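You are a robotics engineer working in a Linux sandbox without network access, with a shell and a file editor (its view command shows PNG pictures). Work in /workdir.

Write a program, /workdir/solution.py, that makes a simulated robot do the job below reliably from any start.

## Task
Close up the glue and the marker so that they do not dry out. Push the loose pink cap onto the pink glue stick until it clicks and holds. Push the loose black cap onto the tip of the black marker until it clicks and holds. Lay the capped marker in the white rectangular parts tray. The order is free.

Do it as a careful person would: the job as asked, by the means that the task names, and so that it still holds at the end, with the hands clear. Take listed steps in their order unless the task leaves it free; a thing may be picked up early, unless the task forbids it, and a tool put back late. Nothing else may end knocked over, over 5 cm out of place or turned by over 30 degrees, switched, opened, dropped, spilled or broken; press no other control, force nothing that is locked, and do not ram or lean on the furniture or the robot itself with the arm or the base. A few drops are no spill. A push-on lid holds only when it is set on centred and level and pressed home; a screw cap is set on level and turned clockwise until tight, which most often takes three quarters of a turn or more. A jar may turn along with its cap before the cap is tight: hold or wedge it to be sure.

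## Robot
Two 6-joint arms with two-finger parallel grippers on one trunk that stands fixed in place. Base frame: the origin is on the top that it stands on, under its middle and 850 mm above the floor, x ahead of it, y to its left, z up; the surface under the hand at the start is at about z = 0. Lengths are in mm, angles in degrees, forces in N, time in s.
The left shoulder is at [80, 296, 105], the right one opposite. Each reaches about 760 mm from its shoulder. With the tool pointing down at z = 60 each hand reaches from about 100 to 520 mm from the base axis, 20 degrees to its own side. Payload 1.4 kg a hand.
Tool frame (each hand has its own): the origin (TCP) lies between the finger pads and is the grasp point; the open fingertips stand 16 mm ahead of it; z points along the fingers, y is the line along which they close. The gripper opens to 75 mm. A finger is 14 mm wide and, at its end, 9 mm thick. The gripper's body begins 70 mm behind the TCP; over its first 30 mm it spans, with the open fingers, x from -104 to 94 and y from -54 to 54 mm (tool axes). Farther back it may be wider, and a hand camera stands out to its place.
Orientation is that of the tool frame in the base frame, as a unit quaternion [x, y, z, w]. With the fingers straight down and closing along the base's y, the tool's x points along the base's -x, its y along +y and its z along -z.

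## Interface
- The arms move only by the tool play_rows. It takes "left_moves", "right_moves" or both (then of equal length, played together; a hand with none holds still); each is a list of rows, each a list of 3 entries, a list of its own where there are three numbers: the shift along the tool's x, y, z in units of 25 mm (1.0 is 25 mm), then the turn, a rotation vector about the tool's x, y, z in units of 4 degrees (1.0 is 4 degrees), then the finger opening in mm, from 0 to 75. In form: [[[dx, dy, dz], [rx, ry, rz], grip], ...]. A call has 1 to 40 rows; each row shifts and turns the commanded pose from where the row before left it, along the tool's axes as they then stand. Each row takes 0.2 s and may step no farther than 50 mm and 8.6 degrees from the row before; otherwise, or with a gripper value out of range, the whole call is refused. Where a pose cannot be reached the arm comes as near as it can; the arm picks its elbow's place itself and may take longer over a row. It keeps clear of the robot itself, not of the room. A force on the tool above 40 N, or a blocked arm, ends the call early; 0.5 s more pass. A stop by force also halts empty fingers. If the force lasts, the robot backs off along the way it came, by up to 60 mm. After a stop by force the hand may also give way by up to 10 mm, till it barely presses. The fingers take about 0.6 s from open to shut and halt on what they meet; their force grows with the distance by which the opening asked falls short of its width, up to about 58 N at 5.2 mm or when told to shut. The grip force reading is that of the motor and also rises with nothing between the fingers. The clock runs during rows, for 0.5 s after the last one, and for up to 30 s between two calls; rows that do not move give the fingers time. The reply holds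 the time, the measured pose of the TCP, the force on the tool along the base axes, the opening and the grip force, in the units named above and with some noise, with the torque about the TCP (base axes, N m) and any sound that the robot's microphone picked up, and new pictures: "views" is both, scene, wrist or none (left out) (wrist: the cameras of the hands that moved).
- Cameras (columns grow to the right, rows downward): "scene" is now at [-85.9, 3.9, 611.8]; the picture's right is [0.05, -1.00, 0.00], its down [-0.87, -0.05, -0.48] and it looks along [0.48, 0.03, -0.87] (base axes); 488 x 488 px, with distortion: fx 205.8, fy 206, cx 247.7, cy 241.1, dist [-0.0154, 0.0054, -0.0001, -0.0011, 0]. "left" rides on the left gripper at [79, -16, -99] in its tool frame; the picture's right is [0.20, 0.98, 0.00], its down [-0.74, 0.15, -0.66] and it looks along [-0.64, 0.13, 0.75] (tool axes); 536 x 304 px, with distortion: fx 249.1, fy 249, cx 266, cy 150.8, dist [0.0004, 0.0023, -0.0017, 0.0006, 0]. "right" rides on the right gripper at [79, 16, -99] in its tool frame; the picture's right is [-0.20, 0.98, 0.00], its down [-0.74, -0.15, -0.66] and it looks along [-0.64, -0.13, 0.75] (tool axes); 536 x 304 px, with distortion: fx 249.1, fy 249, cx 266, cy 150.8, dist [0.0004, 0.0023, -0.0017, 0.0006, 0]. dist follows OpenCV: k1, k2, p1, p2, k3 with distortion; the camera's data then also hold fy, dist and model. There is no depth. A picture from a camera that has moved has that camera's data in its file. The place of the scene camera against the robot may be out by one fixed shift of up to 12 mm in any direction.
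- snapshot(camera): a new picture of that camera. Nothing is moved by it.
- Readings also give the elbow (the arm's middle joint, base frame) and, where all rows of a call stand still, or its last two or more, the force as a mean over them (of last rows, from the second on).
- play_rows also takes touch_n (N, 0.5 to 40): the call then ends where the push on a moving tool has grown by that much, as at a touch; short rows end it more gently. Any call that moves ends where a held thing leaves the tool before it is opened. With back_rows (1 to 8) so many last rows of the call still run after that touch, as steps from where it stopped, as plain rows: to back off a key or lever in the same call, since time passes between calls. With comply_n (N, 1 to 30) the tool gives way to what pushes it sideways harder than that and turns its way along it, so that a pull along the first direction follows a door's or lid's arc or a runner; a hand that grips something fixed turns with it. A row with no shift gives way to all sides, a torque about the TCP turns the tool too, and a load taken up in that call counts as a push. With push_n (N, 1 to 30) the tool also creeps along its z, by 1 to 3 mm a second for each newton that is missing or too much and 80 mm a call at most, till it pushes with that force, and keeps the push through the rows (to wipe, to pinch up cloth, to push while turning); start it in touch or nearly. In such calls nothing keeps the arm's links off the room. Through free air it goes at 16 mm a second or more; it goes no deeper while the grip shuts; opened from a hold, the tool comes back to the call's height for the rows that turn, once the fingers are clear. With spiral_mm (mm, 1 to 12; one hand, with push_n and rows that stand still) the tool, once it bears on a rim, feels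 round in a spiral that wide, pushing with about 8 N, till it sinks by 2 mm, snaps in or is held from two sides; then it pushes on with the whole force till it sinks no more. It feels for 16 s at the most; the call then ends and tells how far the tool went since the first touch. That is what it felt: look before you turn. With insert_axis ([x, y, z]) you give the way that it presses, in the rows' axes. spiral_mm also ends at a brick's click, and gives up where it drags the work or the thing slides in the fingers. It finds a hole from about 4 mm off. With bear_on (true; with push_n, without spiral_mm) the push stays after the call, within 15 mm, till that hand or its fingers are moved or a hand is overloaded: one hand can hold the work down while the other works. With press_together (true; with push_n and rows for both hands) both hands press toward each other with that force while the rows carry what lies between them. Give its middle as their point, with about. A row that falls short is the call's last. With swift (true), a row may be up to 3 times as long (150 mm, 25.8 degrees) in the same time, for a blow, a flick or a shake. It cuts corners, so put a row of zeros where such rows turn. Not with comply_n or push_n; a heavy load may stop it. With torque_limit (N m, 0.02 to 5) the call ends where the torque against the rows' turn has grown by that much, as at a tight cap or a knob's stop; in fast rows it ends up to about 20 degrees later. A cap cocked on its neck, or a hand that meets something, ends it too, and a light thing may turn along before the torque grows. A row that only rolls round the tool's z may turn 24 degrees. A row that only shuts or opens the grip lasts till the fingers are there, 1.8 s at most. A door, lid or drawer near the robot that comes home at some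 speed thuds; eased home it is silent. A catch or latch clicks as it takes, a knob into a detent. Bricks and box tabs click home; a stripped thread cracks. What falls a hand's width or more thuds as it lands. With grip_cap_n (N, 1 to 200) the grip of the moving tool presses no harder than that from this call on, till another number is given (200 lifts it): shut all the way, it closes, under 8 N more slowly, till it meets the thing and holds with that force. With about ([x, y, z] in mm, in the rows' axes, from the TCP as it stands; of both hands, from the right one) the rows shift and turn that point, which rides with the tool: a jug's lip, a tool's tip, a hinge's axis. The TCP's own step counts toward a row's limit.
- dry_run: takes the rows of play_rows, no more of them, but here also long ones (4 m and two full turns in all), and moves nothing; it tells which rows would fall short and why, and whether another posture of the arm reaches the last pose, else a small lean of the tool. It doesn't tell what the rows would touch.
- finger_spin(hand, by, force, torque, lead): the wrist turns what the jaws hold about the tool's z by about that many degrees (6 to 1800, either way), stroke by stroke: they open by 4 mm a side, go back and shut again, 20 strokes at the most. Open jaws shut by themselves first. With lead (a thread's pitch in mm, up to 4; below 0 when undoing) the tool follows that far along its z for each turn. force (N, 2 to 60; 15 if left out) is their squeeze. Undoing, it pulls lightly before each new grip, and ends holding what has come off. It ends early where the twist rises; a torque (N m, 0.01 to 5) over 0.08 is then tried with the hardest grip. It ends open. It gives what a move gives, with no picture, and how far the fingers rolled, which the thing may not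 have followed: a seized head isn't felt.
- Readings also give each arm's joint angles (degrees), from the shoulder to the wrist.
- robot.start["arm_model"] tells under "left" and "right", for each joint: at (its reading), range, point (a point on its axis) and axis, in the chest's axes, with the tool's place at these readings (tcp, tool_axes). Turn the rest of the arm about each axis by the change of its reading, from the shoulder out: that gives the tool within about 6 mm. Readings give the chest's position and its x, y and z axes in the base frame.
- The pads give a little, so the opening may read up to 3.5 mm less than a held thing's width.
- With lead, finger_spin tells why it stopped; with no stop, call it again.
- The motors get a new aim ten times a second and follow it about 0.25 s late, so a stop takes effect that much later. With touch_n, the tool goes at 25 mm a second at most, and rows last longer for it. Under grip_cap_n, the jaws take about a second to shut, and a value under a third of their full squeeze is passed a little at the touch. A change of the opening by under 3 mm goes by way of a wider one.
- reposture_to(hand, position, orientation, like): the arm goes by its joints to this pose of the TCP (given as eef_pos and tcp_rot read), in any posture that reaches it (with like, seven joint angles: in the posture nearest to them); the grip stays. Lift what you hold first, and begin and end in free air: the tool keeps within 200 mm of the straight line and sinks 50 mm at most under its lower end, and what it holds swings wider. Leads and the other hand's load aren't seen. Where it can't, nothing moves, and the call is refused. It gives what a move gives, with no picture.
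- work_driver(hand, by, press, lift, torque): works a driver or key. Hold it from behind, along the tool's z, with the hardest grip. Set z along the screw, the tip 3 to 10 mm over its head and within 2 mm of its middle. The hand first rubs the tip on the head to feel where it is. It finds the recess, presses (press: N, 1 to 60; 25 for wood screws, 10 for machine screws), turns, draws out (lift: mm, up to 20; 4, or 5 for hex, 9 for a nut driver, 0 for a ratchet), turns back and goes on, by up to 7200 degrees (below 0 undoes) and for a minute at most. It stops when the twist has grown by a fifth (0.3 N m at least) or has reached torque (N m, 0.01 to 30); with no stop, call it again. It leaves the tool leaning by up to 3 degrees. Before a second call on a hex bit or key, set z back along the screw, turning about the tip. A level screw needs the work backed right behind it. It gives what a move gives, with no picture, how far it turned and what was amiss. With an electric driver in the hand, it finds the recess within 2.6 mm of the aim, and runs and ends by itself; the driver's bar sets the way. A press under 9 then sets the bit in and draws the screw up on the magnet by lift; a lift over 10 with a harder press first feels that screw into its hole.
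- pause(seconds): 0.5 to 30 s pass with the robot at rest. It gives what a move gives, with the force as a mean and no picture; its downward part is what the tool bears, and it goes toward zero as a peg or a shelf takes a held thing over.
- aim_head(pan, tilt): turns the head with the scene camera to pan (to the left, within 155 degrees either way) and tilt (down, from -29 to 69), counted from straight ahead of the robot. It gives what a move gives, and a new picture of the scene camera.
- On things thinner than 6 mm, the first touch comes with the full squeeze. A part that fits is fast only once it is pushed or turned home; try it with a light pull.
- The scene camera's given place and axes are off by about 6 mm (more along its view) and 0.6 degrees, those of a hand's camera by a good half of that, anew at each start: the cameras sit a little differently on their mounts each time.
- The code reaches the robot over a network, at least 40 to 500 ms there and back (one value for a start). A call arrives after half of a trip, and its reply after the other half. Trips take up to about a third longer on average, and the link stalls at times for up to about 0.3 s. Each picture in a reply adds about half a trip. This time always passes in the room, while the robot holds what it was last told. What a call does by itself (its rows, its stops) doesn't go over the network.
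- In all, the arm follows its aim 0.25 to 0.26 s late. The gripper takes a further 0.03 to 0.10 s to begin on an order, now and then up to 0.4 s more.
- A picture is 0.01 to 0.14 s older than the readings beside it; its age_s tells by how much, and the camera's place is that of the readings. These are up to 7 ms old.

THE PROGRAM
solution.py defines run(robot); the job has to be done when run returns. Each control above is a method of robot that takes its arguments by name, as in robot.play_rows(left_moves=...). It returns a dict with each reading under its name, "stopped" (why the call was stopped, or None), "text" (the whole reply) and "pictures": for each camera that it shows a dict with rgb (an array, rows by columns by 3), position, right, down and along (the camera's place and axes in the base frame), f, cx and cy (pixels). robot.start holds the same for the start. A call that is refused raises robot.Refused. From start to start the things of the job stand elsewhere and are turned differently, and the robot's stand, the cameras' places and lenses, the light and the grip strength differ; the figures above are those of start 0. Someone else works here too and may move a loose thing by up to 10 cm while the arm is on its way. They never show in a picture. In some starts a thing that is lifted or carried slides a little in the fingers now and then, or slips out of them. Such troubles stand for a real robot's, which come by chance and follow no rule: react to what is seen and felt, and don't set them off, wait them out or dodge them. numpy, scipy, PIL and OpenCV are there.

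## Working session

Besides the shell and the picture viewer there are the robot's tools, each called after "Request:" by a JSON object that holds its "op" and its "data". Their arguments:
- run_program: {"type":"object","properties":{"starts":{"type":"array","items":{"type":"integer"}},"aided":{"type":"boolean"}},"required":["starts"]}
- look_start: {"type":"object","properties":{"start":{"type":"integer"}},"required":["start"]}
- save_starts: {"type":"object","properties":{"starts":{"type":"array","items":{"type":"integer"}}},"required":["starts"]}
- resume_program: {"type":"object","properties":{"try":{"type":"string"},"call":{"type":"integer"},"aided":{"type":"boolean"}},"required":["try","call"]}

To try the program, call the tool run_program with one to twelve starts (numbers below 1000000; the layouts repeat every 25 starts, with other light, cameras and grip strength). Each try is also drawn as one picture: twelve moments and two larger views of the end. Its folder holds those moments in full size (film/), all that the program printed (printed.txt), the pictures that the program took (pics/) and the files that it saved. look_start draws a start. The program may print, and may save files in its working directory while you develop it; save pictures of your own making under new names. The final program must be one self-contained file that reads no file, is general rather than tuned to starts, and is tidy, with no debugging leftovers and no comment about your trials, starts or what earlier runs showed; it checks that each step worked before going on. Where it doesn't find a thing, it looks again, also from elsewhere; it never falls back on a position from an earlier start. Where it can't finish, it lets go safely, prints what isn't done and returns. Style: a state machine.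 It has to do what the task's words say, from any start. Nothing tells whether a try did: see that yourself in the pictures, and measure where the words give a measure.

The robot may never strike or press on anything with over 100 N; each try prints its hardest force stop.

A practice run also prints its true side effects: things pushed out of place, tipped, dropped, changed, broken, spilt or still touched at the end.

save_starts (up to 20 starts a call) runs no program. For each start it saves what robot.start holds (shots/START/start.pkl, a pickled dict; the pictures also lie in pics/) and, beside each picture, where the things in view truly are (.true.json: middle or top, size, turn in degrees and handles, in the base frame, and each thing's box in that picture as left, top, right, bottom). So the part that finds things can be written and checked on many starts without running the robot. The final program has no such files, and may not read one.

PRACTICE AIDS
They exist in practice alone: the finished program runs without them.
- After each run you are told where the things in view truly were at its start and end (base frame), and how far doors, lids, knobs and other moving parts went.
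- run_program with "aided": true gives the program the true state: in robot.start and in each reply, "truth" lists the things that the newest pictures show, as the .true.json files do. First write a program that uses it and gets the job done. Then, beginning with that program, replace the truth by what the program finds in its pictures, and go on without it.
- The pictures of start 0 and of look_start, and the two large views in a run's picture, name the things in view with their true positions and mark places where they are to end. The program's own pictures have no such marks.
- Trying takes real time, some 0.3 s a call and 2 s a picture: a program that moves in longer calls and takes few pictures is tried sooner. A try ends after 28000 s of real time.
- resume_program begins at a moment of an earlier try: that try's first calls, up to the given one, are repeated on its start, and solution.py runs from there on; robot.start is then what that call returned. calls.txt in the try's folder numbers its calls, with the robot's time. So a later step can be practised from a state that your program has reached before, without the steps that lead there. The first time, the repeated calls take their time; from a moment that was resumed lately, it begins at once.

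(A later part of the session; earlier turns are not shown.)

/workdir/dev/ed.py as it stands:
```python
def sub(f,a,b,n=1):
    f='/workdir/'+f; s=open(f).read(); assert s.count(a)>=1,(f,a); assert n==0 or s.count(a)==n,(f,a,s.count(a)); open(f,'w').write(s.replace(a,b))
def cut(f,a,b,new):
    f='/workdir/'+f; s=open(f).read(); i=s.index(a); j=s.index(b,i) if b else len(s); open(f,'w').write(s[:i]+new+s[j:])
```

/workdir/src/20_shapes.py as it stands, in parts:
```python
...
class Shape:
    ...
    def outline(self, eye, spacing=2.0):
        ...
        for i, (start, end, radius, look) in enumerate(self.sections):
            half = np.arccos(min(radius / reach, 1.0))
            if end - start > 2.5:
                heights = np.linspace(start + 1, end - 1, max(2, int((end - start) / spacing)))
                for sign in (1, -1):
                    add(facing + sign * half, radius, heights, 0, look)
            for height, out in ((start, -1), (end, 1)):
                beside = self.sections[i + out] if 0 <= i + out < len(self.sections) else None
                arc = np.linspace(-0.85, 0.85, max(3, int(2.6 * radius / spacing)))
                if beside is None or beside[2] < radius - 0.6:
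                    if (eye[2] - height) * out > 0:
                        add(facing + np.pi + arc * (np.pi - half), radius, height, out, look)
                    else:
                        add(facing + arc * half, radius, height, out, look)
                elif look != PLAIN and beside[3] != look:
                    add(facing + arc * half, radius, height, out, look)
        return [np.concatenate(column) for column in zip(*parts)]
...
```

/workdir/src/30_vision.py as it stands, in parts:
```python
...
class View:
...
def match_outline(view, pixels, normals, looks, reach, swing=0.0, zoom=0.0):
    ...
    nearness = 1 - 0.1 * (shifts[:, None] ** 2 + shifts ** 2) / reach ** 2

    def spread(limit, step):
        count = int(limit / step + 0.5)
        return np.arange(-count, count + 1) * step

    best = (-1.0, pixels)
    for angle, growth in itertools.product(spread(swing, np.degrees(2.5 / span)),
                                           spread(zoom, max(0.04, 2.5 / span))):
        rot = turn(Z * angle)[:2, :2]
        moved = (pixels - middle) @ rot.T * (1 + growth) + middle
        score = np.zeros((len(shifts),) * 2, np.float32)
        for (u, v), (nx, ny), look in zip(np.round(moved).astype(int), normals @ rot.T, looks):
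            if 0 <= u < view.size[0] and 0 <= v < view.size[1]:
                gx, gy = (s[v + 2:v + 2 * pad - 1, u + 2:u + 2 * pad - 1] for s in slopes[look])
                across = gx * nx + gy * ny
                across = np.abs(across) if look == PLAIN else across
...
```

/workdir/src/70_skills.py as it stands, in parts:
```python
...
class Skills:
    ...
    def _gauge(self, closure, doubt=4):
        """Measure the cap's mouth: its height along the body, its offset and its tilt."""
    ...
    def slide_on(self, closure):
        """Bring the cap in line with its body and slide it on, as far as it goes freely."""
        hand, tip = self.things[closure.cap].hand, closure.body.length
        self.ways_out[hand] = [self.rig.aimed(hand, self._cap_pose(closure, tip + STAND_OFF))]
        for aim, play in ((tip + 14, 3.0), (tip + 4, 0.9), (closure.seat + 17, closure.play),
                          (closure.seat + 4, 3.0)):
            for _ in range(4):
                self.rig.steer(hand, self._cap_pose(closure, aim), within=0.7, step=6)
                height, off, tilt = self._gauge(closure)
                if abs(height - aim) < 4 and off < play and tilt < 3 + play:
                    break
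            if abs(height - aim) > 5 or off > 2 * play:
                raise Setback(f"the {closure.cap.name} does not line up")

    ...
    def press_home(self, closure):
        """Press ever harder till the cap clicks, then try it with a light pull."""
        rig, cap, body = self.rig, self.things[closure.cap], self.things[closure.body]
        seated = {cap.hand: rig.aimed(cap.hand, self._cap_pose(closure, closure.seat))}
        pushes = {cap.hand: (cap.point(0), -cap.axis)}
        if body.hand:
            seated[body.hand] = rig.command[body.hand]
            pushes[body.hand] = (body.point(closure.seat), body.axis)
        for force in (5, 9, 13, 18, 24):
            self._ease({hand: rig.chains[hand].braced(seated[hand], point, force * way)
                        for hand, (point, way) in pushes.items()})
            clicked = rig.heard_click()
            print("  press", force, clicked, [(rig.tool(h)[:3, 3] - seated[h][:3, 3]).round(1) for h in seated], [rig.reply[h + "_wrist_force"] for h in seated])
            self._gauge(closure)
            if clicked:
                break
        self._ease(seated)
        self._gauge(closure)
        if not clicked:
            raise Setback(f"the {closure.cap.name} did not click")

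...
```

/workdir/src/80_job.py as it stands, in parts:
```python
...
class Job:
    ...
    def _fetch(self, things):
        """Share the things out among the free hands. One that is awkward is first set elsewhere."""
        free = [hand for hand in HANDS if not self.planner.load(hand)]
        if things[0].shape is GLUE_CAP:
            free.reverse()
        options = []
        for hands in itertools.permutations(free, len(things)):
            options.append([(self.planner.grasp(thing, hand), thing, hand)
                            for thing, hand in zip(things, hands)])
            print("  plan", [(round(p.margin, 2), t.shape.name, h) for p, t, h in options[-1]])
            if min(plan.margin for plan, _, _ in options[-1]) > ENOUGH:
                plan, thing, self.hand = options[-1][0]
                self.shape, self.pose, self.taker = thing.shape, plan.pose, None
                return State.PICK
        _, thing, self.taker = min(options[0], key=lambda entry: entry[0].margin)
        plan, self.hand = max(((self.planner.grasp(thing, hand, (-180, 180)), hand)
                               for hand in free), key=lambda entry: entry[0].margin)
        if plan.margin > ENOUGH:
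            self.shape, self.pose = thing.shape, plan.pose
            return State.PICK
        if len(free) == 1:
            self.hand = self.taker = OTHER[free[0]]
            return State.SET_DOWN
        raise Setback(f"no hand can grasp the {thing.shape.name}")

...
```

View /tmp/a.png

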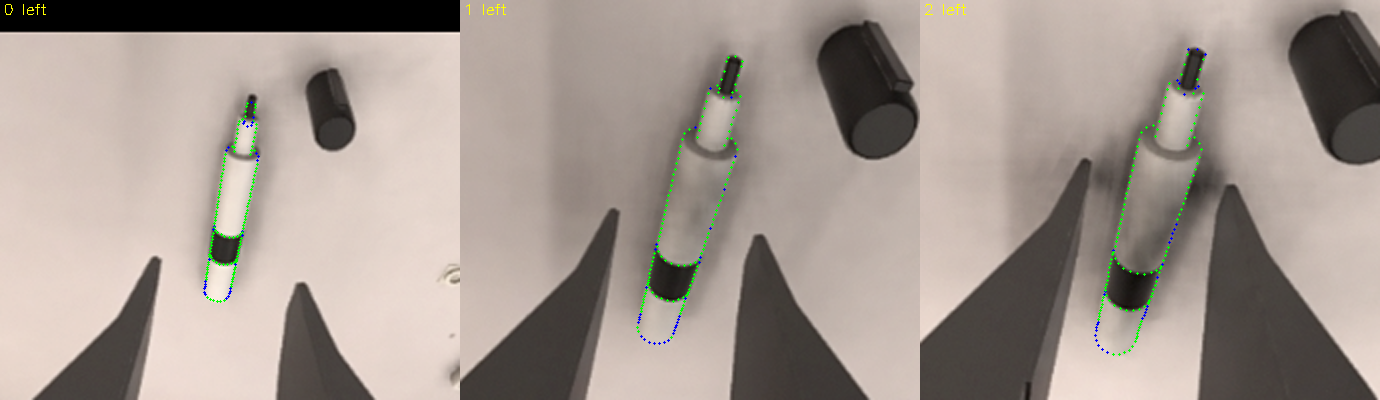

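```bash
cd /workdir/dev && python - <<'EOF'
from ed import *
sub('src/20_shapes.py','max(3, int(2.6 * radius / spacing))','int(4 + 2.6 * radius / spacing)')
sub('src/30_vision.py','spread(zoom, max(0.04, 2.5 / span))','spread(zoom, max(0.025, 2.5 / span))')
sub('src/70_skills.py','''            self._gauge(closure)
            if clicked:''','''            if clicked:''')
sub('src/80_job.py','round(p.margin, 2), t.shape.name','round(float(p.margin), 2), t.shape.name')
EOF
export OMP_NUM_THREADS=1; python bench.py
cat >> dbg.py <<'EOF'
import builtins
_lines = []
def print(*a):
    _lines.append(' '.join(str(x) for x in a)); open('trace.txt', 'a').write(_lines[-1] + '\n')
_run = run
def run(robot):
    try: _run(robot)
    finally:
        builtins.print(' | '.join(l[:110] for l in _lines if (not l.startswith(' ') and not l.isupper()) or l.startswith('  !'))[-1200:])
EOF
cd .. && python dev/build.py dbg
```

```text
015 000 marker 1  1.5  1.5  1.5  1.5  1.5  1.5  1.5  1.5
015 005 black  1  0.3  0.3  0.3  0.3  0.3  0.3  0.3  0.3
015 010 black  2  3.5  2.9  3.5  2.5  2.6  2.4  2.6  2.4
015 020 black  2  0.1  0.1  0.1  0.1  0.1  0.1  0.2  0.1
015 029 tray   1  0.3  0.3  0.3  0.3 18.6  0.3  0.3  0.3
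015 031 tray   1  0.3  0.3  0.3  0.3 21.8  0.3  0.3  0.3
015 033 tray   1  0.4  0.4  0.4  0.4 10.5  0.4  0.4  0.4
015 036 pink c 1  0.2  0.2  0.2  0.2  0.2  0.2  0.2  0.2
015 041 pink c 2  0.2  0.5  0.4  0.5  0.6  0.5  0.5  0.5
67 of 72 92
```

Request:
{"op": "run_program", "data": {"starts": [20,0,2,5], "aided": true}}

```text
start 20: the program ran to its end; ended at 259 s after 140 calls; force stops 0; side effects: none; picture: runs/016_start20/film.png
truly, at the start (base frame, mm): glue stick middle [279.0, -244.0, 44.0], turned -14.0 degrees; marker middle [290.0, 79.0, 8.0], turned 0.0 degrees; piece tray top [539.0, 11.0, 4.0], turned 80.0 degrees; coffee spoon middle [445.0, 293.0, 93.0], turned -111.0 degrees; lid stopper middle [438.0, 348.0, 132.0], turned to 0.0 degrees (shut 0.0, open 80.0); cup lid middle [457.0, 340.0, 120.0], turned -100.0 degrees; cup middle [452.0, 332.0, 76.0], turned -100.0 degrees; stepped puzzle piece middle [411.0, -212.0, 3.0], turned -174.0 degrees; cup lid middle [451.0, 444.0, 120.0], turned 141.0 degrees; lid stopper middle [555.0, 329.0, 132.0], turned to 0.0 degrees (shut 0.0, open 80.0); cup middle [446.0, 452.0, 76.0], turned 141.0 degrees; lid stopper middle [460.0, 463.0, 132.0], turned to 0.0 degrees (shut 0.0, open 80.0); cup lid middle [570.0, 343.0, 120.0], turned -54.0 degrees; suction tool middle [525.0, -408.0, 60.0], turned -152.0 degrees; coffee spoon middle [416.0, 477.0, 93.0], turned 128.0 degrees; cup pallet middle [510.0, 394.0, 26.0], turned -90.0 degrees
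truly, at the end (base frame, mm): glue stick middle [281.0, -250.0, 44.0], turned -13.0 degrees; marker middle [533.0, 6.0, 12.0], turned -42.0 degrees; piece tray top [539.0, 11.0, 4.0], turned 80.0 degrees; glue cap middle [281.0, -250.0, 85.0], turned -27.0 degrees; cup pallet middle [250.0, -405.0, 25.0], turned -90.0 degrees; lid stopper middle [438.0, 348.0, 132.0], turned to 0.0 degrees (shut 0.0, open 80.0); coffee spoon middle [445.0, 293.0, 93.0], turned -111.0 degrees; cup lid middle [457.0, 340.0, 120.0], turned -100.0 degrees; cup middle [452.0, 332.0, 76.0], turned -100.0 degrees; cup lid middle [451.0, 444.0, 120.0], turned 141.0 degrees; lid stopper middle [460.0, 463.0, 132.0], turned to 0.0 degrees (shut 0.0, open 80.0); cup middle [446.0, 452.0, 76.0], turned 141.0 degrees; stepped puzzle piece middle [411.0, -212.0, 3.0], turned -174.0 degrees; puzzle tile middle [435.0, -159.0, 3.0], turned -84.0 degrees; suction tool middle [525.0, -408.0, 60.0], turned -152.0 degrees; L-shaped puzzle piece middle [399.0, -114.0, 3.0], turned -172.0 degrees
truly, parts that move: lid stopper turns from 0 (shut) to 80 (open) degrees: 0 at the start, 0 to 0 on the way, 0 at the end; lid stopper turns from 0 (shut) to 80 (open) degrees: 0 at the start, 0 to 0 on the way, 0 at the end; lid stopper turns from 0 (shut) to 80 (open) degrees: 0 at the start, 0 to 0 on the way, 0 at the end; lid stopper turns from 0 (shut) to 80 (open) degrees: 0 at the start, 0 to 0 on the way, 0 at the end
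mount left 0.84 | mount right 0.89 |   ! 110.9 None ['heard: snap'] |   ! 240.5 None ['heard: snap'] | end State.DONE

start 0: the program ran to its end; ended at 161 s after 79 calls; force stops 0; side effects: none; picture: runs/016_start0/film.png
truly, at the start (base frame, mm): glue stick middle [336.0, 17.0, 44.0], turned -61.0 degrees; marker middle [290.0, 129.0, 8.0], turned 0.0 degrees; piece tray top [470.0, 57.0, 6.0], turned 178.0 degrees; coffee spoon middle [445.0, 343.0, 93.0], turned -111.0 degrees; marker cap middle [320.0, 191.0, 18.0], turned -90.0 degrees; suction tool middle [525.0, -358.0, 60.0], turned -152.0 degrees; cup lid middle [457.0, 390.0, 120.0], turned -100.0 degrees; stepped puzzle piece middle [411.0, -162.0, 3.0], turned -174.0 degrees; lid stopper middle [438.0, 398.0, 132.0], turned to 0.0 degrees (shut 0.0, open 80.0); cup pallet middle [250.0, -355.0, 25.0], turned -90.0 degrees; cup middle [452.0, 382.0, 76.0], turned -100.0 degrees; puzzle tray middle [470.0, 57.0, 8.0], turned 178.0 degrees; puzzle tile middle [435.0, -109.0, 3.0], turned -84.0 degrees; glue cap middle [270.0, -140.0, 19.0], turned -90.0 degrees; lid stopper middle [555.0, 379.0, 132.0], turned to 0.0 degrees (shut 0.0, open 80.0); coffee spoon middle [596.0, 352.0, 93.0], turned -67.0 degrees
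truly, at the end (base frame, mm): glue stick middle [336.0, 17.0, 44.0], turned -61.0 degrees; marker middle [357.0, 133.0, 8.0], turned 97.0 degrees; piece tray top [470.0, 57.0, 6.0], turned 178.0 degrees; coffee spoon middle [445.0, 343.0, 93.0], turned -111.0 degrees; lid stopper middle [438.0, 398.0, 132.0], turned to 0.0 degrees (shut 0.0, open 80.0); cup lid middle [457.0, 390.0, 120.0], turned -100.0 degrees; cup pallet middle [250.0, -355.0, 25.0], turned -90.0 degrees; marker cap middle [294.0, -239.0, 7.0], turned -106.0 degrees; cup middle [452.0, 382.0, 76.0], turned -100.0 degrees; glue cap middle [270.0, -140.0, 19.0], turned -90.0 degrees; cup lid middle [451.0, 494.0, 120.0], turned 141.0 degrees; stepped puzzle piece middle [411.0, -162.0, 3.0], turned -174.0 degrees; lid stopper middle [555.0, 379.0, 132.0], turned to 0.0 degrees (shut 0.0, open 80.0); puzzle tray middle [470.0, 57.0, 8.0], turned 178.0 degrees; coffee spoon middle [416.0, 527.0, 93.0], turned 128.0 degrees; cup middle [446.0, 502.0, 76.0], turned 141.0 degrees
truly, parts that move: lid stopper turns from 0 (shut) to 80 (open) degrees: 0 at the start, 0 to 0 on the way, 0 at the end; lid stopper turns from 0 (shut) to 80 (open) degrees: 0 at the start, 0 to 0 on the way, 0 at the end; lid stopper turns from 0 (shut) to 80 (open) degrees: 0 at the start, 0 to 0 on the way, 0 at the end; lid stopper turns from 0 (shut) to 80 (open) degrees: 0 at the start, 0 to 0 on the way, 0 at the end
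mount left 0.93 | mount right 0.91 | SLIDE_ON: a move ended early (out of reach) |   ! 157.3 stopped in row 24 (right hand): the held thing left the tool; the commanded pose is now the measured | RECOVER: a move ended early (stopped in row 24 (right hand): the held thing left the tool; the commanded pose  |   ! 160.4 stopped in row 12 (left hand): the held thing left the tool; the commanded pose is now the measured  | RECOVER: a move ended early (stopped in row 12 (left hand): the held thing left the tool; the commanded pose i | RECOVER: the marker is not in the left hand | end State.GIVE_UP

start 2: the program ran to its end; ended at 327 s after 165 calls; force stops 0; side effects: marker is still touched; marker/cap is still touched; picture: runs/016_start2/film.png
truly, at the start (base frame, mm): glue stick middle [291.0, 39.0, 44.0], turned 74.0 degrees; marker middle [290.0, 129.0, 8.0], turned 0.0 degrees; piece tray top [497.0, 194.0, 4.0], turned -6.0 degrees; marker cap middle [320.0, 191.0, 18.0], turned -90.0 degrees; coffee spoon middle [445.0, 343.0, 93.0], turned -111.0 degrees; suction tool middle [525.0, -358.0, 60.0], turned -152.0 degrees; puzzle tray middle [497.0, 194.0, 6.0], turned -6.0 degrees; cup lid middle [457.0, 390.0, 120.0], turned -100.0 degrees; stepped puzzle piece middle [411.0, -162.0, 3.0], turned -174.0 degrees; lid stopper middle [438.0, 398.0, 132.0], turned to 0.0 degrees (shut 0.0, open 80.0); cup middle [452.0, 382.0, 76.0], turned -100.0 degrees; cup pallet middle [250.0, -355.0, 25.0], turned -90.0 degrees; puzzle tile middle [435.0, -109.0, 3.0], turned -84.0 degrees; lid stopper middle [555.0, 379.0, 132.0], turned to 0.0 degrees (shut 0.0, open 80.0); glue cap middle [270.0, -140.0, 19.0], turned -90.0 degrees;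 cup lid middle [570.0, 393.0, 120.0], turned -54.0 degrees
truly, at the end (base frame, mm): glue stick middle [291.0, 39.0, 44.0], turned 74.0 degrees; marker middle [375.0, -65.0, 66.0], turned 114.0 degrees; piece tray top [497.0, 194.0, 4.0], turned -6.0 degrees; marker cap middle [310.0, -71.0, 80.0], turned 177.0 degrees; L-shaped puzzle piece middle [399.0, -64.0, 3.0], turned -172.0 degrees; glue cap middle [270.0, -140.0, 19.0], turned -90.0 degrees; puzzle tile middle [435.0, -109.0, 3.0], turned -84.0 degrees; stepped puzzle piece middle [411.0, -162.0, 3.0], turned -174.0 degrees; puzzle bar middle [579.0, -38.0, 3.0], turned -178.0 degrees; puzzle bar middle [588.0, -146.0, 3.0], turned -176.0 degrees; cup pallet middle [250.0, -355.0, 25.0], turned -90.0 degrees; puzzle tray middle [497.0, 194.0, 6.0], turned -6.0 degrees; suction tool middle [525.0, -358.0, 60.0], turned -152.0 degrees; coffee spoon middle [445.0, 343.0, 93.0], turned -111.0 degrees
truly, parts that move: lid stopper turns from 0 (shut) to 80 (open) degrees: 0 at the start, 0 to 0 on the way, 0 at the end; lid stopper turns from 0 (shut) to 80 (open) degrees: 0 at the start, 0 to 0 on the way, 0 at the end; lid stopper turns from 0 (shut) to 80 (open) degrees: 0 at the start, 0 to 0 on the way, 0 at the end; lid stopper turns from 0 (shut) to 80 (open) degrees: 0 at the start, 0 to 0 on the way, 0 at the end
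mount left 0.91 | mount right 0.95 |   ! 100.3 stopped in row 37 (right hand): the held thing left the tool; the commanded pose is now the measured | MEET: a move ended early (stopped in row 37 (right hand): the held thing left the tool; the commanded pose is  | RECOVER: the black cap is not in the right hand | SLIDE_ON: the black cap does not line up | SLIDE_ON: a move ended early (out of reach) | end State.GIVE_UP

start 5: the program ran to its end; ended at 259 s after 145 calls; force stops 0; side effects: none; picture: runs/016_start5/film.png
truly, at the start (base frame, mm): glue stick middle [182.0, -41.0, 44.0], turned -88.0 degrees; marker middle [290.0, 79.0, 8.0], turned 0.0 degrees; piece tray top [435.0, 108.0, 6.0], turned -142.0 degrees; coffee spoon middle [445.0, 293.0, 93.0], turned -111.0 degrees; cup lid middle [457.0, 340.0, 120.0], turned -100.0 degrees; lid stopper middle [438.0, 348.0, 132.0], turned to 0.0 degrees (shut 0.0, open 80.0); cup middle [452.0, 332.0, 76.0], turned -100.0 degrees; stepped puzzle piece middle [411.0, -212.0, 3.0], turned -174.0 degrees; marker cap middle [320.0, 141.0, 18.0], turned -90.0 degrees; puzzle tray middle [435.0, 108.0, 8.0], turned -142.0 degrees; suction tool middle [525.0, -408.0, 60.0], turned -152.0 degrees; puzzle tile middle [435.0, -159.0, 3.0], turned -84.0 degrees; lid stopper middle [555.0, 329.0, 132.0], turned to 0.0 degrees (shut 0.0, open 80.0); glue cap middle [270.0, -190.0, 19.0], turned -90.0 degrees; cup pallet middle [250.0, -405.0, 25.0], turned -90.0 degrees; cup lid middle [570.0, 343.0, 120.0], turned -54.0 degrees
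truly, at the end (base frame, mm): glue stick middle [183.0, -40.0, 44.0], turned -88.0 degrees; marker middle [416.0, 110.0, 14.0], turned 151.0 degrees; piece tray top [435.0, 108.0, 6.0], turned -142.0 degrees; cup pallet middle [250.0, -405.0, 25.0], turned -90.0 degrees; lid stopper middle [438.0, 348.0, 132.0], turned to 0.0 degrees (shut 0.0, open 80.0); coffee spoon middle [445.0, 293.0, 93.0], turned -111.0 degrees; cup lid middle [457.0, 340.0, 120.0], turned -100.0 degrees; cup middle [452.0, 332.0, 76.0], turned -100.0 degrees; cup lid middle [451.0, 444.0, 120.0], turned 141.0 degrees; lid stopper middle [460.0, 463.0, 132.0], turned to 0.0 degrees (shut 0.0, open 80.0); cup middle [446.0, 452.0, 76.0], turned 141.0 degrees; stepped puzzle piece middle [411.0, -212.0, 3.0], turned -174.0 degrees; glue cap middle [183.0, -40.0, 85.0], turned -47.0 degrees; marker cap middle [438.0, 157.0, 14.0], turned -27.0 degrees; puzzle tile middle [435.0, -159.0, 3.0], turned -84.0 degrees; cup pallet middle [510.0, 394.0, 26.0], turned -90.0 degrees
truly, parts that move: lid stopper turns from 0 (shut) to 80 (open) degrees: 0 at the start, 0 to 0 on the way, 0 at the end; lid stopper turns from 0 (shut) to 80 (open) degrees: 0 at the start, 0 to 0 on the way, 0 at the end; lid stopper turns from 0 (shut) to 80 (open) degrees: 0 at the start, 0 to 0 on the way, 0 at the end; lid stopper turns from 0 (shut) to 80 (open) degrees: 0 at the start, 0 to 0 on the way, 0 at the end
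mount left 0.84 | mount right 0.89 |   ! 120.7 None ['heard: snap'] |   ! 238.3 None ['heard: snap'] | end State.DONE
```

```bash
cd /workdir/runs && cut -c1-170 016_start0/trace.txt | sed -n '9,200p'; echo; echo =======; cut -c1-170 016_start2/trace.txt | sed -n '22,200p'
```

```text
  found tray 0.42 [468.  60.   6.] [0. 0. 1.]
CHOOSE
  plan [(1.0, 'marker', 'left'), (1.0, 'black cap', 'right')]
PICK
  fit 0 ['marker'] 30 l0:0.89/161 l[-2.7  7.1 -1.1 -1.2  0.4  0. ] 2.6s
  fit 1 ['marker'] 7 l0:0.89/160 l[-3.7  5.3 -3.5 -2.3  0.3 -0.1] 0.4s
  fit 2 ['marker'] 4 l0:0.86/154 l[-2.3  3.1 -3.6 -2.5  0.1 -0. ] 0.4s
  fit 3 ['marker'] 6 l0:0.80/83 l[ 0. -0. -0.  0.  0.  0.] 0.3s
CHOOSE
  plan [(1.0, 'black cap', 'right')]
PICK
  fit 4 ['black cap'] 30 r0:1.00/60 r[-3.1  1.2  3.8 -1.   1.8  0.3] 0.3s
  fit 5 ['black cap'] 7 r0:1.00/60 r[-1.1  0.5 -1.5 -1.8  2.2  0.4] 0.1s
  fit 6 ['black cap'] 4 r0:0.97/58 r[-2.1  1.  -2.5 -1.3  2.   0.2] 0.2s
  fit 7 ['black cap'] 6 r0:1.00/32 r[0. 0. 0. 0. 0. 0.] 0.1s
CHOOSE
MEET
  plan 0.88 [array([286.,  69., 106.]), array([190.,  52., 138.])]
  fit 8 ['black cap', 'marker'] 25 l1:0.87/91 r0:1.00/32 l0:0.00/0 r1:0.79/30 l[0.3 1.3 7.9 0.4 0.1 1.2] r[-0.3 -1.3 -7.9 -0.8  1.6 -1.3] 2.6s
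  mouth [-16.2   8.5 144.3] 3.2
SLIDE_ON
  fit 9 ['black cap', 'marker'] 4 l1:0.90/94 r0:1.00/32 l0:0.86/6 r1:0.83/55 l[3.5 2.2 3.  0.4 0.1 1.8] r[-3.5 -2.2 -3.  -0.6  0.7 -1.9] 0.6s
  mouth [  5.7  -5.9 140.7] 1.3
  fit 10 ['black cap', 'marker'] 4 l1:0.86/89 r0:1.00/32 l0:1.00/20 r1:0.86/56 l[ 3.1  2.7  3.1  0.5 -0.   1.5] r[-3.1 -2.7 -3.1 -0.7  0.7 -1.6] 0.6s
  mouth [  0.7  -0.8 130.9] 0.5
  fit 11 ['black cap', 'marker'] 4 l1:0.85/82 r0:0.97/31 l0:0.96/23 r1:0.79/44 l[3.2 2.5 3.1 0.5 0.2 1.5] r[-3.2 -2.5 -3.1 -0.7  0.4 -1.6] 0.9s
  mouth [  0.1   0.  121.2] 0.6
  fit 12 ['black cap', 'marker'] 4 l1:0.87/66 r0:1.00/32 l0:0.87/26 r1:0.80/28 l[2.4 3.1 2.6 0.7 0.3 1.9] r[-2.4 -3.1 -2.6 -0.8  0.  -2.1] 0.9s
  mouth [ -1.1  -0.6 108.9] 0.9
  fit 13 ['black cap', 'marker'] 4 l1:0.92/70 r0:1.00/32 l0:0.90/26 r1:0.72/26 l[2.1 3.2 2.8 0.7 0.7 1.9] r[-2.1 -3.2 -2.8 -0.9 -0.3 -2.1] 0.9s
  mouth [ -0.6   0.5 110.2] 0.4
  fit 14 ['black cap', 'marker'] 4 l1:0.89/65 r0:1.00/32 l0:0.87/27 r1:0.76/26 l[3.9 2.9 2.1 0.6 0.4 1.7] r[-3.9 -2.9 -2.1 -0.7 -0.1 -1.8] 0.7s
  mouth [  1.5   0.8 108.8] 1.3
  fit 15 ['black cap', 'marker'] 4 l1:0.92/67 r0:1.00/32 l0:0.87/27 r1:0.76/25 l[4.9 2.7 1.8 0.6 0.1 1.7] r[-4.9 -2.7 -1.8 -0.7  0.2 -1.8] 0.7s
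  mouth [  1.6   1.4 108.7] 3.5
  fit 16 ['black cap', 'marker'] 4 l1:0.90/66 r0:1.00/32 l0:0.87/27 r1:0.85/28 l[5.2 2.6 2.  0.4 0.2 1.6] r[-5.2 -2.6 -2.  -0.5  0.1 -1.7] 0.9s
  mouth [  1.4   1.6 108.7] 3.6
SLIDE_ON: a move ended early (out of reach)
RECOVER
  ! 157.3 stopped in row 24 (right hand): the held thing left the tool; the commanded pose is now the measured one ['heard: thud']
RECOVER: a move ended early (stopped in row 24 (right hand): the held thing left the tool; the commanded pose is now the measured one)
RECOVER
  ! 160.4 stopped in row 12 (left hand): the held thing left the tool; the commanded pose is now the measured one ['heard: thud']
RECOVER: a move ended early (stopped in row 12 (left hand): the held thing left the tool; the commanded pose is now the measured one)
RECOVER
RECOVER: the marker is not in the left hand
end State.GIVE_UP

=======
  fit 6 ['black cap'] 4 r0:0.93/56 r[  9.6  -7.5 -14.1  -5.3  -1.5  -0.2] 0.1s
  fit 7 ['black cap'] 4 r0:1.00/60 r[  7.3  -5.4 -15.6  -5.1  -1.6  -0.3] 0.2s
  fit 8 ['black cap'] 6 r0:1.00/31 r[0. 0. 0. 0. 0. 0.] 0.2s
CHOOSE
MEET
  plan 0.42 [array([326., -90.,  87.]), array([233., -84., 120.])]
  ! 100.3 stopped in row 37 (right hand): the held thing left the tool; the commanded pose is now the measured one ['heard: thud']
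MEET: a move ended early (stopped in row 37 (right hand): the held thing left the tool; the commanded pose is now the measured one)
RECOVER
RECOVER: the black cap is not in the right hand
RECOVER
SURVEY
  found black cap 0.89 [268. -46.  18.] [0. 0. 1.]
  found tray 0.74 [495. 195.   6.] [0. 0. 1.]
  found glue stick 0.71 [291.  42.  44.] [0. 0. 1.]
  found pink cap 0.55 [ 280. -140.   18.] [0. 0. 1.]
CHOOSE
  plan [(1.0, 'black cap', 'right')]
PICK
  fit 9 ['black cap'] 30 r0:0.75/45 r[ 9.5 -9.  -0.  -6.6  0.7 -0.7] 0.3s
  fit 10 ['black cap'] 7 r0:0.75/45 r[  6.6 -11.1  -6.3  -6.4   2.2  -0.3] 0.2s
  fit 11 ['black cap'] 4 r0:0.73/44 r[ 4.7 -9.6 -7.2 -6.1  2.6 -0.1] 0.1s
  fit 12 ['black cap'] 6 r0:0.64/28 r[ 0. -0.  0. -0. -0. -0.] 0.1s
CHOOSE
MEET
  plan 0.39 [array([210.,  53.,  91.]), array([136.,  41., 156.])]
  fit 13 ['black cap', 'marker'] 25 l1:0.80/79 r0:0.98/40 l0:1.00/27 r1:0.68/44 l[-8.6  6.3  2.7  3.   0.4 -0.5] r[ 8.6 -6.3 -2.7 -3.7 -0.6 -0.2] 2.1s
  mouth [  5.4 -20.4 137.6] 4.9
SLIDE_ON
  fit 14 ['black cap', 'marker'] 4 l1:0.79/75 r0:0.98/40 l0:1.00/31 r1:0.63/40 l[-9.2  7.1  3.1  1.5  0.4  1.2] r[ 9.2 -7.1 -3.1 -2.  -0.5 -1.8] 0.8s
  mouth [  1.2  -0.4 130.8] 1.4
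  fit 15 ['black cap', 'marker'] 4 l1:0.81/69 r0:0.95/39 l0:0.92/33 r1:0.60/33 l[-8.9  7.   3.2  1.3  0.4  1. ] r[ 8.9 -7.  -3.2 -1.7 -0.4 -1.5] 0.6s
  mouth [ -0.9   0.5 120.6] 0.6
  fit 16 ['black cap', 'marker'] 4 l1:0.81/68 r0:0.93/38 l0:0.89/32 r1:0.73/40 l[-8.9  7.   2.9  1.3  0.4  1.1] r[ 8.9 -7.  -2.9 -1.7 -0.5 -1.7] 0.6s
  mouth [  0.1   0.3 121.1] 0.5
  fit 17 ['black cap', 'marker'] 4 l1:0.73/47 r0:0.95/39 l0:0.85/33 r1:0.71/22 l[-8.5  7.2  3.2  1.5  0.4  0.9] r[ 8.5 -7.2 -3.2 -1.8 -0.4 -1.4] 0.9s
  mouth [ -1.6   0.  109.1] 0.4
  fit 18 ['black cap', 'marker'] 4 l1:0.77/49 r0:0.95/39 l0:0.87/33 r1:0.61/19 l[-8.7  7.3  3.4  1.2  0.1  0.9] r[ 8.7 -7.3 -3.4 -1.6 -0.  -1.4] 0.6s
  mouth [ -1.4  -1.4 108.4] 0.3
  fit 19 ['black cap', 'marker'] 4 l1:0.79/49 r0:0.95/39 l0:0.85/33 r1:0.69/22 l[-9.   7.4  3.1  1.1  0.   1.1] r[ 9.  -7.4 -3.1 -1.5 -0.1 -1.6] 0.7s
  mouth [  0.9   0.  110.3] 0.5
  fit 20 ['black cap', 'marker'] 4 l1:0.75/48 r0:0.95/39 l0:0.85/33 r1:0.69/22 l[-9.3  7.5  3.2  1.1 -0.   0.9] r[ 9.3 -7.5 -3.2 -1.5 -0.  -1.4] 1.0s
  mouth [ -0.2  -0.4 109.9] 0.4
  fit 21 ['black cap', 'marker'] 4 l1:0.84/54 r0:0.95/39 l0:0.85/34 r1:0.73/22 l[-7.7  7.6  2.6  1.4  0.1  0.4] r[ 7.7 -7.6 -2.6 -1.8 -0.1 -0.9] 0.8s
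  mouth [ -2.2   0.9 107.6] 1.9
  fit 22 ['black cap', 'marker'] 4 l1:0.83/55 r0:0.94/34 l0:0.82/28 r1:0.71/22 l[-6.8  7.5  2.6  1.2  0.1  0.3] r[ 6.8 -7.5 -2.6 -1.5 -0.  -0.8] 0.5s
  mouth [ -2.9   2.1 107.6] 2.2
  fit 23 ['black cap', 'marker'] 4 l1:0.79/50 r0:0.94/33 l0:0.83/29 r1:0.77/23 l[-6.3  7.2  2.9  2.1 -0.1 -0.4] r[ 6.3 -7.2 -2.9 -2.3  0.3 -0.1] 0.6s
  mouth [ -2.3   2.8 107.5] 4.5
  fit 24 ['black cap', 'marker'] 4 l1:0.64/43 r0:0.94/33 l0:0.84/31 r1:0.80/24 l[-5.8  6.5  3.   2.6 -0.5 -1.1] r[ 5.8 -6.5 -3.  -2.8  0.7  0.7] 0.7s
  mouth [ -2.4   3.2 106.7] 4.7
SLIDE_ON: the black cap does not line up
RECOVER
SURVEY
  found tray 0.75 [495. 195.   6.] [0. 0. 1.]
  found glue stick 0.74 [291.  42.  44.] [0. 0. 1.]
  found pink cap 0.56 [ 280. -140.   18.] [0. 0. 1.]
CHOOSE
MEET
  plan 0.57 [array([316., -69.,  86.]), array([219., -74., 112.])]
  fit 25 ['black cap', 'marker'] 25 l1:0.68/74 r0:0.97/38 l0:1.00/24 r1:0.69/43 l[-7.3  5.5  1.1  2.7  0.  -0.2] r[ 7.3 -5.5 -1.1 -2.8 -0.  -0.4] 2.5s
  mouth [ -6.8 -11.1 135.8] 9.0
SLIDE_ON
  fit 26 ['black cap', 'marker'] 4 l1:0.69/69 r0:0.95/40 l0:0.93/28 r1:0.68/43 l[-7.9  5.  -0.1  0.8  0.8  1.2] r[ 7.9 -5.   0.1 -0.9 -1.1 -1.7] 1.1s
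  mouth [  4.4  -1.4 130.4] 0.1
  fit 27 ['black cap', 'marker'] 4 l1:0.67/71 r0:0.98/42 l0:1.00/28 r1:0.76/50 l[-8.1  5.3 -0.2  0.7  0.8  1.4] r[ 8.1 -5.3  0.2 -0.8 -1.  -2. ] 0.8s
  mouth [  0.3  -1.  131.8] 0.4
  fit 28 ['black cap', 'marker'] 4 l1:0.71/65 r0:0.95/41 l0:0.85/28 r1:0.70/42 l[-7.6  5.2  0.3  0.8  0.9  1.2] r[ 7.6 -5.2 -0.3 -0.8 -1.  -1.6] 0.9s
  mouth [ -1.1   0.7 120.6] 0.8
  fit 29 ['black cap', 'marker'] 4 l1:0.72/63 r0:0.95/40 l0:0.85/28 r1:0.77/43 l[-8.1  5.4  0.1  0.5  0.8  1.3] r[ 8.1 -5.4 -0.1 -0.6 -0.9 -1.7] 0.8s
  mouth [  0.3  -0.7 120.1] 0.2
  fit 30 ['black cap', 'marker'] 4 l1:0.66/45 r0:0.93/42 l0:0.83/35 r1:0.78/38 l[-8.2  5.2  1.9  1.3  1.   0.9] r[ 8.2 -5.1 -1.9 -1.4 -0.8 -1.2] 0.5s
  mouth [ -0.5   0.9 111. ] 1.9
  fit 31 ['black cap', 'marker'] 4 l1:0.68/43 r0:0.95/42 l0:0.83/35 r1:0.71/37 l[-8.4  5.4  1.4  0.6  0.9  1.4] r[ 8.4 -5.3 -1.4 -0.6 -0.8 -1.7] 0.6s
  mouth [  0.2  -0.2 109.5] 0.4
  fit 32 ['black cap', 'marker'] 4 l1:0.78/49 r0:0.95/39 l0:0.88/35 r1:0.81/39 l[-6.6  5.3  1.8  1.5  0.5  0.5] r[ 6.6 -5.3 -1.8 -1.5 -0.3 -0.8] 0.6s
  mouth [ -1.9   2.  107.1] 1.7
  fit 33 ['black cap', 'marker'] 4 l1:0.82/54 r0:0.90/35 l0:0.82/32 r1:0.83/38 l[-5.8  5.3  2.   2.   0.3  0.2] r[ 5.8 -5.3 -2.  -2.  -0.1 -0.6] 0.9s
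  mouth [ -2.5   2.2 107.1] 2.5
  fit 34 ['black cap', 'marker'] 4 l1:0.89/58 r0:0.90/35 l0:0.79/30 r1:0.67/31 l[-5.   5.2  2.8  2.3  0.2  0.3] r[ 5.  -5.2 -2.8 -2.4  0.1 -0.7] 0.9s
  mouth [ -2.6   2.2 107.2] 2.5
SLIDE_ON: a move ended early (out of reach)
end State.GIVE_UP
```

```bash
cd /workdir && wc -l src/*.py && cat src/00_head.py src/10_geometry.py src/20_shapes.py
```

```text
   15 src/00_head.py
  109 src/10_geometry.py
  131 src/20_shapes.py
  201 src/30_vision.py
  141 src/35_fit.py
  119 src/40_find.py
  110 src/50_arm.py
   82 src/55_rig.py
   64 src/60_plan.py
  106 src/60_space.py
  220 src/65_plan.py
  237 src/70_skills.py
  150 src/80_job.py
 1685 total
"""Cap the glue stick and the marker, and lay the capped marker in the parts tray.

The head camera finds the things. The hand cameras then measure them against the fingers, by
fitting their outlines, and steer each grasp and each cap. Lengths are in mm, angles in degrees.
"""

import collections
import enum
import itertools

import cv2
import numpy as np
from scipy.spatial import cKDTree
from scipy.spatial.transform import Rotation

# ---------------------------------------------------------------- geometry
# Poses are 4 x 4 matrices. Most helpers also take stacks of poses, vectors or angles.

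X, Y, Z = np.eye(3)
HANDS = ("left", "right")
OTHER = {"left": "right", "right": "left"}
SIDE = {"left": 1.0, "right": -1.0}


def norm(v):
    return np.linalg.norm(v, axis=-1)


def unit(v):
    return v / (norm(v)[..., None] + 1e-12)


def dot(a, b):
    return (a * b).sum(-1)


def times(numbers, v):
    return np.asarray(numbers, float)[..., None] * v


def across(v, axis):
    """The part of v that is square to a unit axis."""
    return v - times(dot(v, axis), axis)


def turn(rotvec):
    """Rotation matrix of a rotation vector in degrees."""
    rotvec = np.radians(np.asarray(rotvec, float))
    if rotvec.ndim == 1:
        return cv2.Rodrigues(rotvec)[0]
    return Rotation.from_rotvec(rotvec).as_matrix()


def about(axis, degrees):
    return turn(times(degrees, axis))


def turn_vector(rot):
    return Rotation.from_matrix(rot).as_rotvec(degrees=True)


def angle_between(a, b):
    return np.degrees(np.arctan2(norm(np.cross(a, b)), dot(a, b)))


def turn_between(a, b):
    """The shortest rotation that takes direction a to direction b."""
    return about(unit(np.cross(a, b)), angle_between(a, b))


def heading(degrees):
    return times(np.cos(np.radians(degrees)), X) + times(np.sin(np.radians(degrees)), Y)


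def bearing(v):
    return np.degrees(np.arctan2(v[..., 1], v[..., 0]))


def frame(rot, pos):
    pose = np.zeros(np.broadcast_shapes(np.shape(rot)[:-2], np.shape(pos)[:-1]) + (4, 4))
    pose[..., :3, :3], pose[..., :3, 3], pose[..., 3, 3] = rot, pos, 1
    return pose


def offset(shift):
    return frame(np.eye(3), shift)


def axis_frame(axis, pos, toward=(0.1, 0.3, 0.9)):
    """A pose whose z is the given axis and whose x leans to the given side."""
    x = unit(across(np.asarray(toward, float), axis))
    return frame(np.stack([x, np.cross(axis, x), axis], -1), pos)


def inverse(pose):
    return np.linalg.inv(pose)


def carry(pose, points):
    """One point, or a list of points, moved by each pose."""
    points = np.asarray(points, float)
    moved = points @ np.swapaxes(pose[..., :3, :3], -1, -2)
    return moved + (pose[..., :3, 3] if points.ndim == 1 else pose[..., None, :3, 3])


def pinned(rot, point, place):
    """The pose with this rotation that brings one of its points to a place."""
    return frame(rot, place - rot @ np.asarray(point, float))


def shifted(pose, shift):
    return offset(shift) @ pose


def swung(pose, rot, pivot):
    """The pose turned by rot about a point."""
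    return pinned(rot, pivot, pivot) @ pose


def between(a, b, share):
    rot = turn(share * turn_vector(b[:3, :3] @ a[:3, :3].T))
    return frame(rot @ a[:3, :3], a[:3, 3] + share * (b[:3, 3] - a[:3, 3]))


# ---------------------------------------------------------------- the things

# How a surface looks: white or grey, dark, pink, or lighter than what lies beside it.
PLAIN, DARK, PINK, LIGHT = range(4)


class Shape:
    """A round solid: a stack of (start, end, radius, look) along its own z.

    A cap's z runs from its mouth to its closed end, a body's from its foot to its tip.
    """

    def __init__(self, name, *sections):
        self.name = name
        self.sections = sections
        self.length = max(s[1] for s in sections)
        self.radius = max(s[2] for s in sections)

    def outline(self, eye, spacing=2.0):
        """Points, tangents, outward directions and looks of the edges seen from eye."""
        reach, facing = np.hypot(*eye[:2]), np.arctan2(eye[1], eye[0])
        parts = []

        def add(angle, radius, height, out, look):
            angle, height = np.broadcast_arrays(angle, height)
            radial = np.column_stack([np.cos(angle), np.sin(angle), 0 * angle])
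            points = radial * radius + np.outer(height, Z)
            if out == 0:
                tangent, outward = np.tile(Z, (len(angle), 1)), radial
            else:
                tangent, outward = np.cross(Z, radial), np.tile(Z * out, (len(angle), 1))
            parts.append((points, tangent, outward, np.full(len(angle), look)))

        for i, (start, end, radius, look) in enumerate(self.sections):
            half = np.arccos(min(radius / reach, 1.0))
            if end - start > 2.5:
                heights = np.linspace(start + 1, end - 1, max(2, int((end - start) / spacing)))
                for sign in (1, -1):
                    add(facing + sign * half, radius, heights, 0, look)
            for height, out in ((start, -1), (end, 1)):
                beside = self.sections[i + out] if 0 <= i + out < len(self.sections) else None
                arc = np.linspace(-0.85, 0.85, int(4 + 2.6 * radius / spacing))
                if beside is None or beside[2] < radius - 0.6:
                    if (eye[2] - height) * out > 0:
                        add(facing + np.pi + arc * (np.pi - half), radius, height, out, look)
                    else:
                        add(facing + arc * half, radius, height, out, look)
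                elif look != PLAIN and beside[3] != look:
                    add(facing + arc * half, radius, height, out, look)
        return [np.concatenate(column) for column in zip(*parts)]

    def hides(self, eye, points, grow=0.0):
        """Which of the points the solid hides from eye."""
        ray = eye - points
        a = (ray[:, :2] ** 2).sum(1) + 1e-9
        b = (ray[:, :2] * points[:, :2]).sum(1)
        rise = np.where(np.abs(ray[:, 2]) < 1e-6, 1e-6, ray[:, 2])
        hidden = np.zeros(len(points), bool)
        for start, end, radius, _ in self.sections:
            gap = b * b - a * ((points[:, :2] ** 2).sum(1) - (radius + grow) ** 2)
            root = np.sqrt(np.maximum(gap, 0))
            low, high = np.sort([(start - grow - points[:, 2]) / rise,
                                 (end + grow - points[:, 2]) / rise], axis=0)
            enter = np.maximum(np.maximum((-b - root) / a, low), 0)
            hidden |= (gap > 0) & (enter < np.minimum((-b + root) / a, high))
        return hidden

    def distance(self, points):
        """How far the points are from the solid."""
        radial = np.hypot(points[..., 0], points[..., 1])
        gaps = []
        for start, end, radius, _ in self.sections:
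            a, b = radial - radius, np.abs(points[..., 2] - (start + end) / 2) - (end - start) / 2
            gaps.append(np.hypot(a.clip(0), b.clip(0)) + np.maximum(a, b).clip(None, 0))
        return np.min(gaps, axis=0)

    def surface(self):
        """A coarse set of points on the solid."""
        return np.array([heading(angle) * radius + height * Z
                         for start, end, radius, _ in self.sections
                         for height in np.linspace(start, end, int((end - start) / 12) + 2)
                         for angle in range(0, 360, 60)])


class Tray:
    """A flat open box, with its x along its length and its origin under its middle."""

    name, length = "tray", 12.0
    OUTER, INNER, FLOOR = np.array([75.0, 55.0]), np.array([71.0, 51.0]), 4.0

    def outline(self, eye):
        """The edges of the rim's top, and of the floor where a wall shows its inner face."""
        parts = []
        for way, sign in itertools.product((0, 1), (1, -1)):
            side, along, half = sign * np.eye(3)[way], np.eye(3)[1 - way], self.INNER[way]
            edges = [(half, self.length, -1), (self.OUTER[way], self.length, 1)]
            if eye @ side < half - 20:
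                edges.append((half, self.FLOOR, 1))
            steps = np.arange(10 - self.INNER[1 - way], self.INNER[1 - way] - 9, 5)
            parts += [(side * reach + along * step + height * Z, along, side * out, LIGHT)
                      for reach, height, out in edges for step in steps]
        return [np.array(column) for column in zip(*parts)]

    def hides(self, _eye, points, _grow=0.0):
        return np.zeros(len(points), bool)

    def distance(self, points):
        beyond = np.abs(points) - (*self.OUTER, self.length)
        return norm(beyond.clip(0)) + beyond.max(-1).clip(None, 0)

    def surface(self):
        return self.outline(Z)[0]

    @classmethod
    def spare(cls, thing):
        """The least gap between the walls and a thing that lies in the tray's frame."""
        along = np.abs(thing.axis[..., :2])
        extent = thing.shape.length / 2 * along + thing.shape.radius * along[..., ::-1]
        return (cls.INNER - np.abs(thing.middle[..., :2]) - extent).min(-1)


GLUE = Shape("glue stick", (0, 13, 12.7, DARK), (13, 66.5, 12.5, PLAIN), (66.5, 87.6, 8.9, PLAIN))
GLUE_CAP = Shape("pink cap", (0, 37, 12.35, PINK))
CLOSED_GLUE = Shape("capped glue stick", *GLUE.sections[:2], (66.5, 103.5, 12.35, PINK))
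MARKER = Shape("marker", (0, 30.2, 7.7, PLAIN), (30.2, 50.1, 7.8, DARK), (50.1, 93, 7.7, PLAIN),
               (93, 108.1, 3.95, PLAIN), (108.1, 117, 1.8, DARK))
MARKER_CAP = Shape("black cap", (0, 35, 7.6, DARK))
CLOSED_MARKER = Shape("capped marker", *MARKER.sections[:3], (93, 128, 7.6, DARK))
TRAY = Tray()
```

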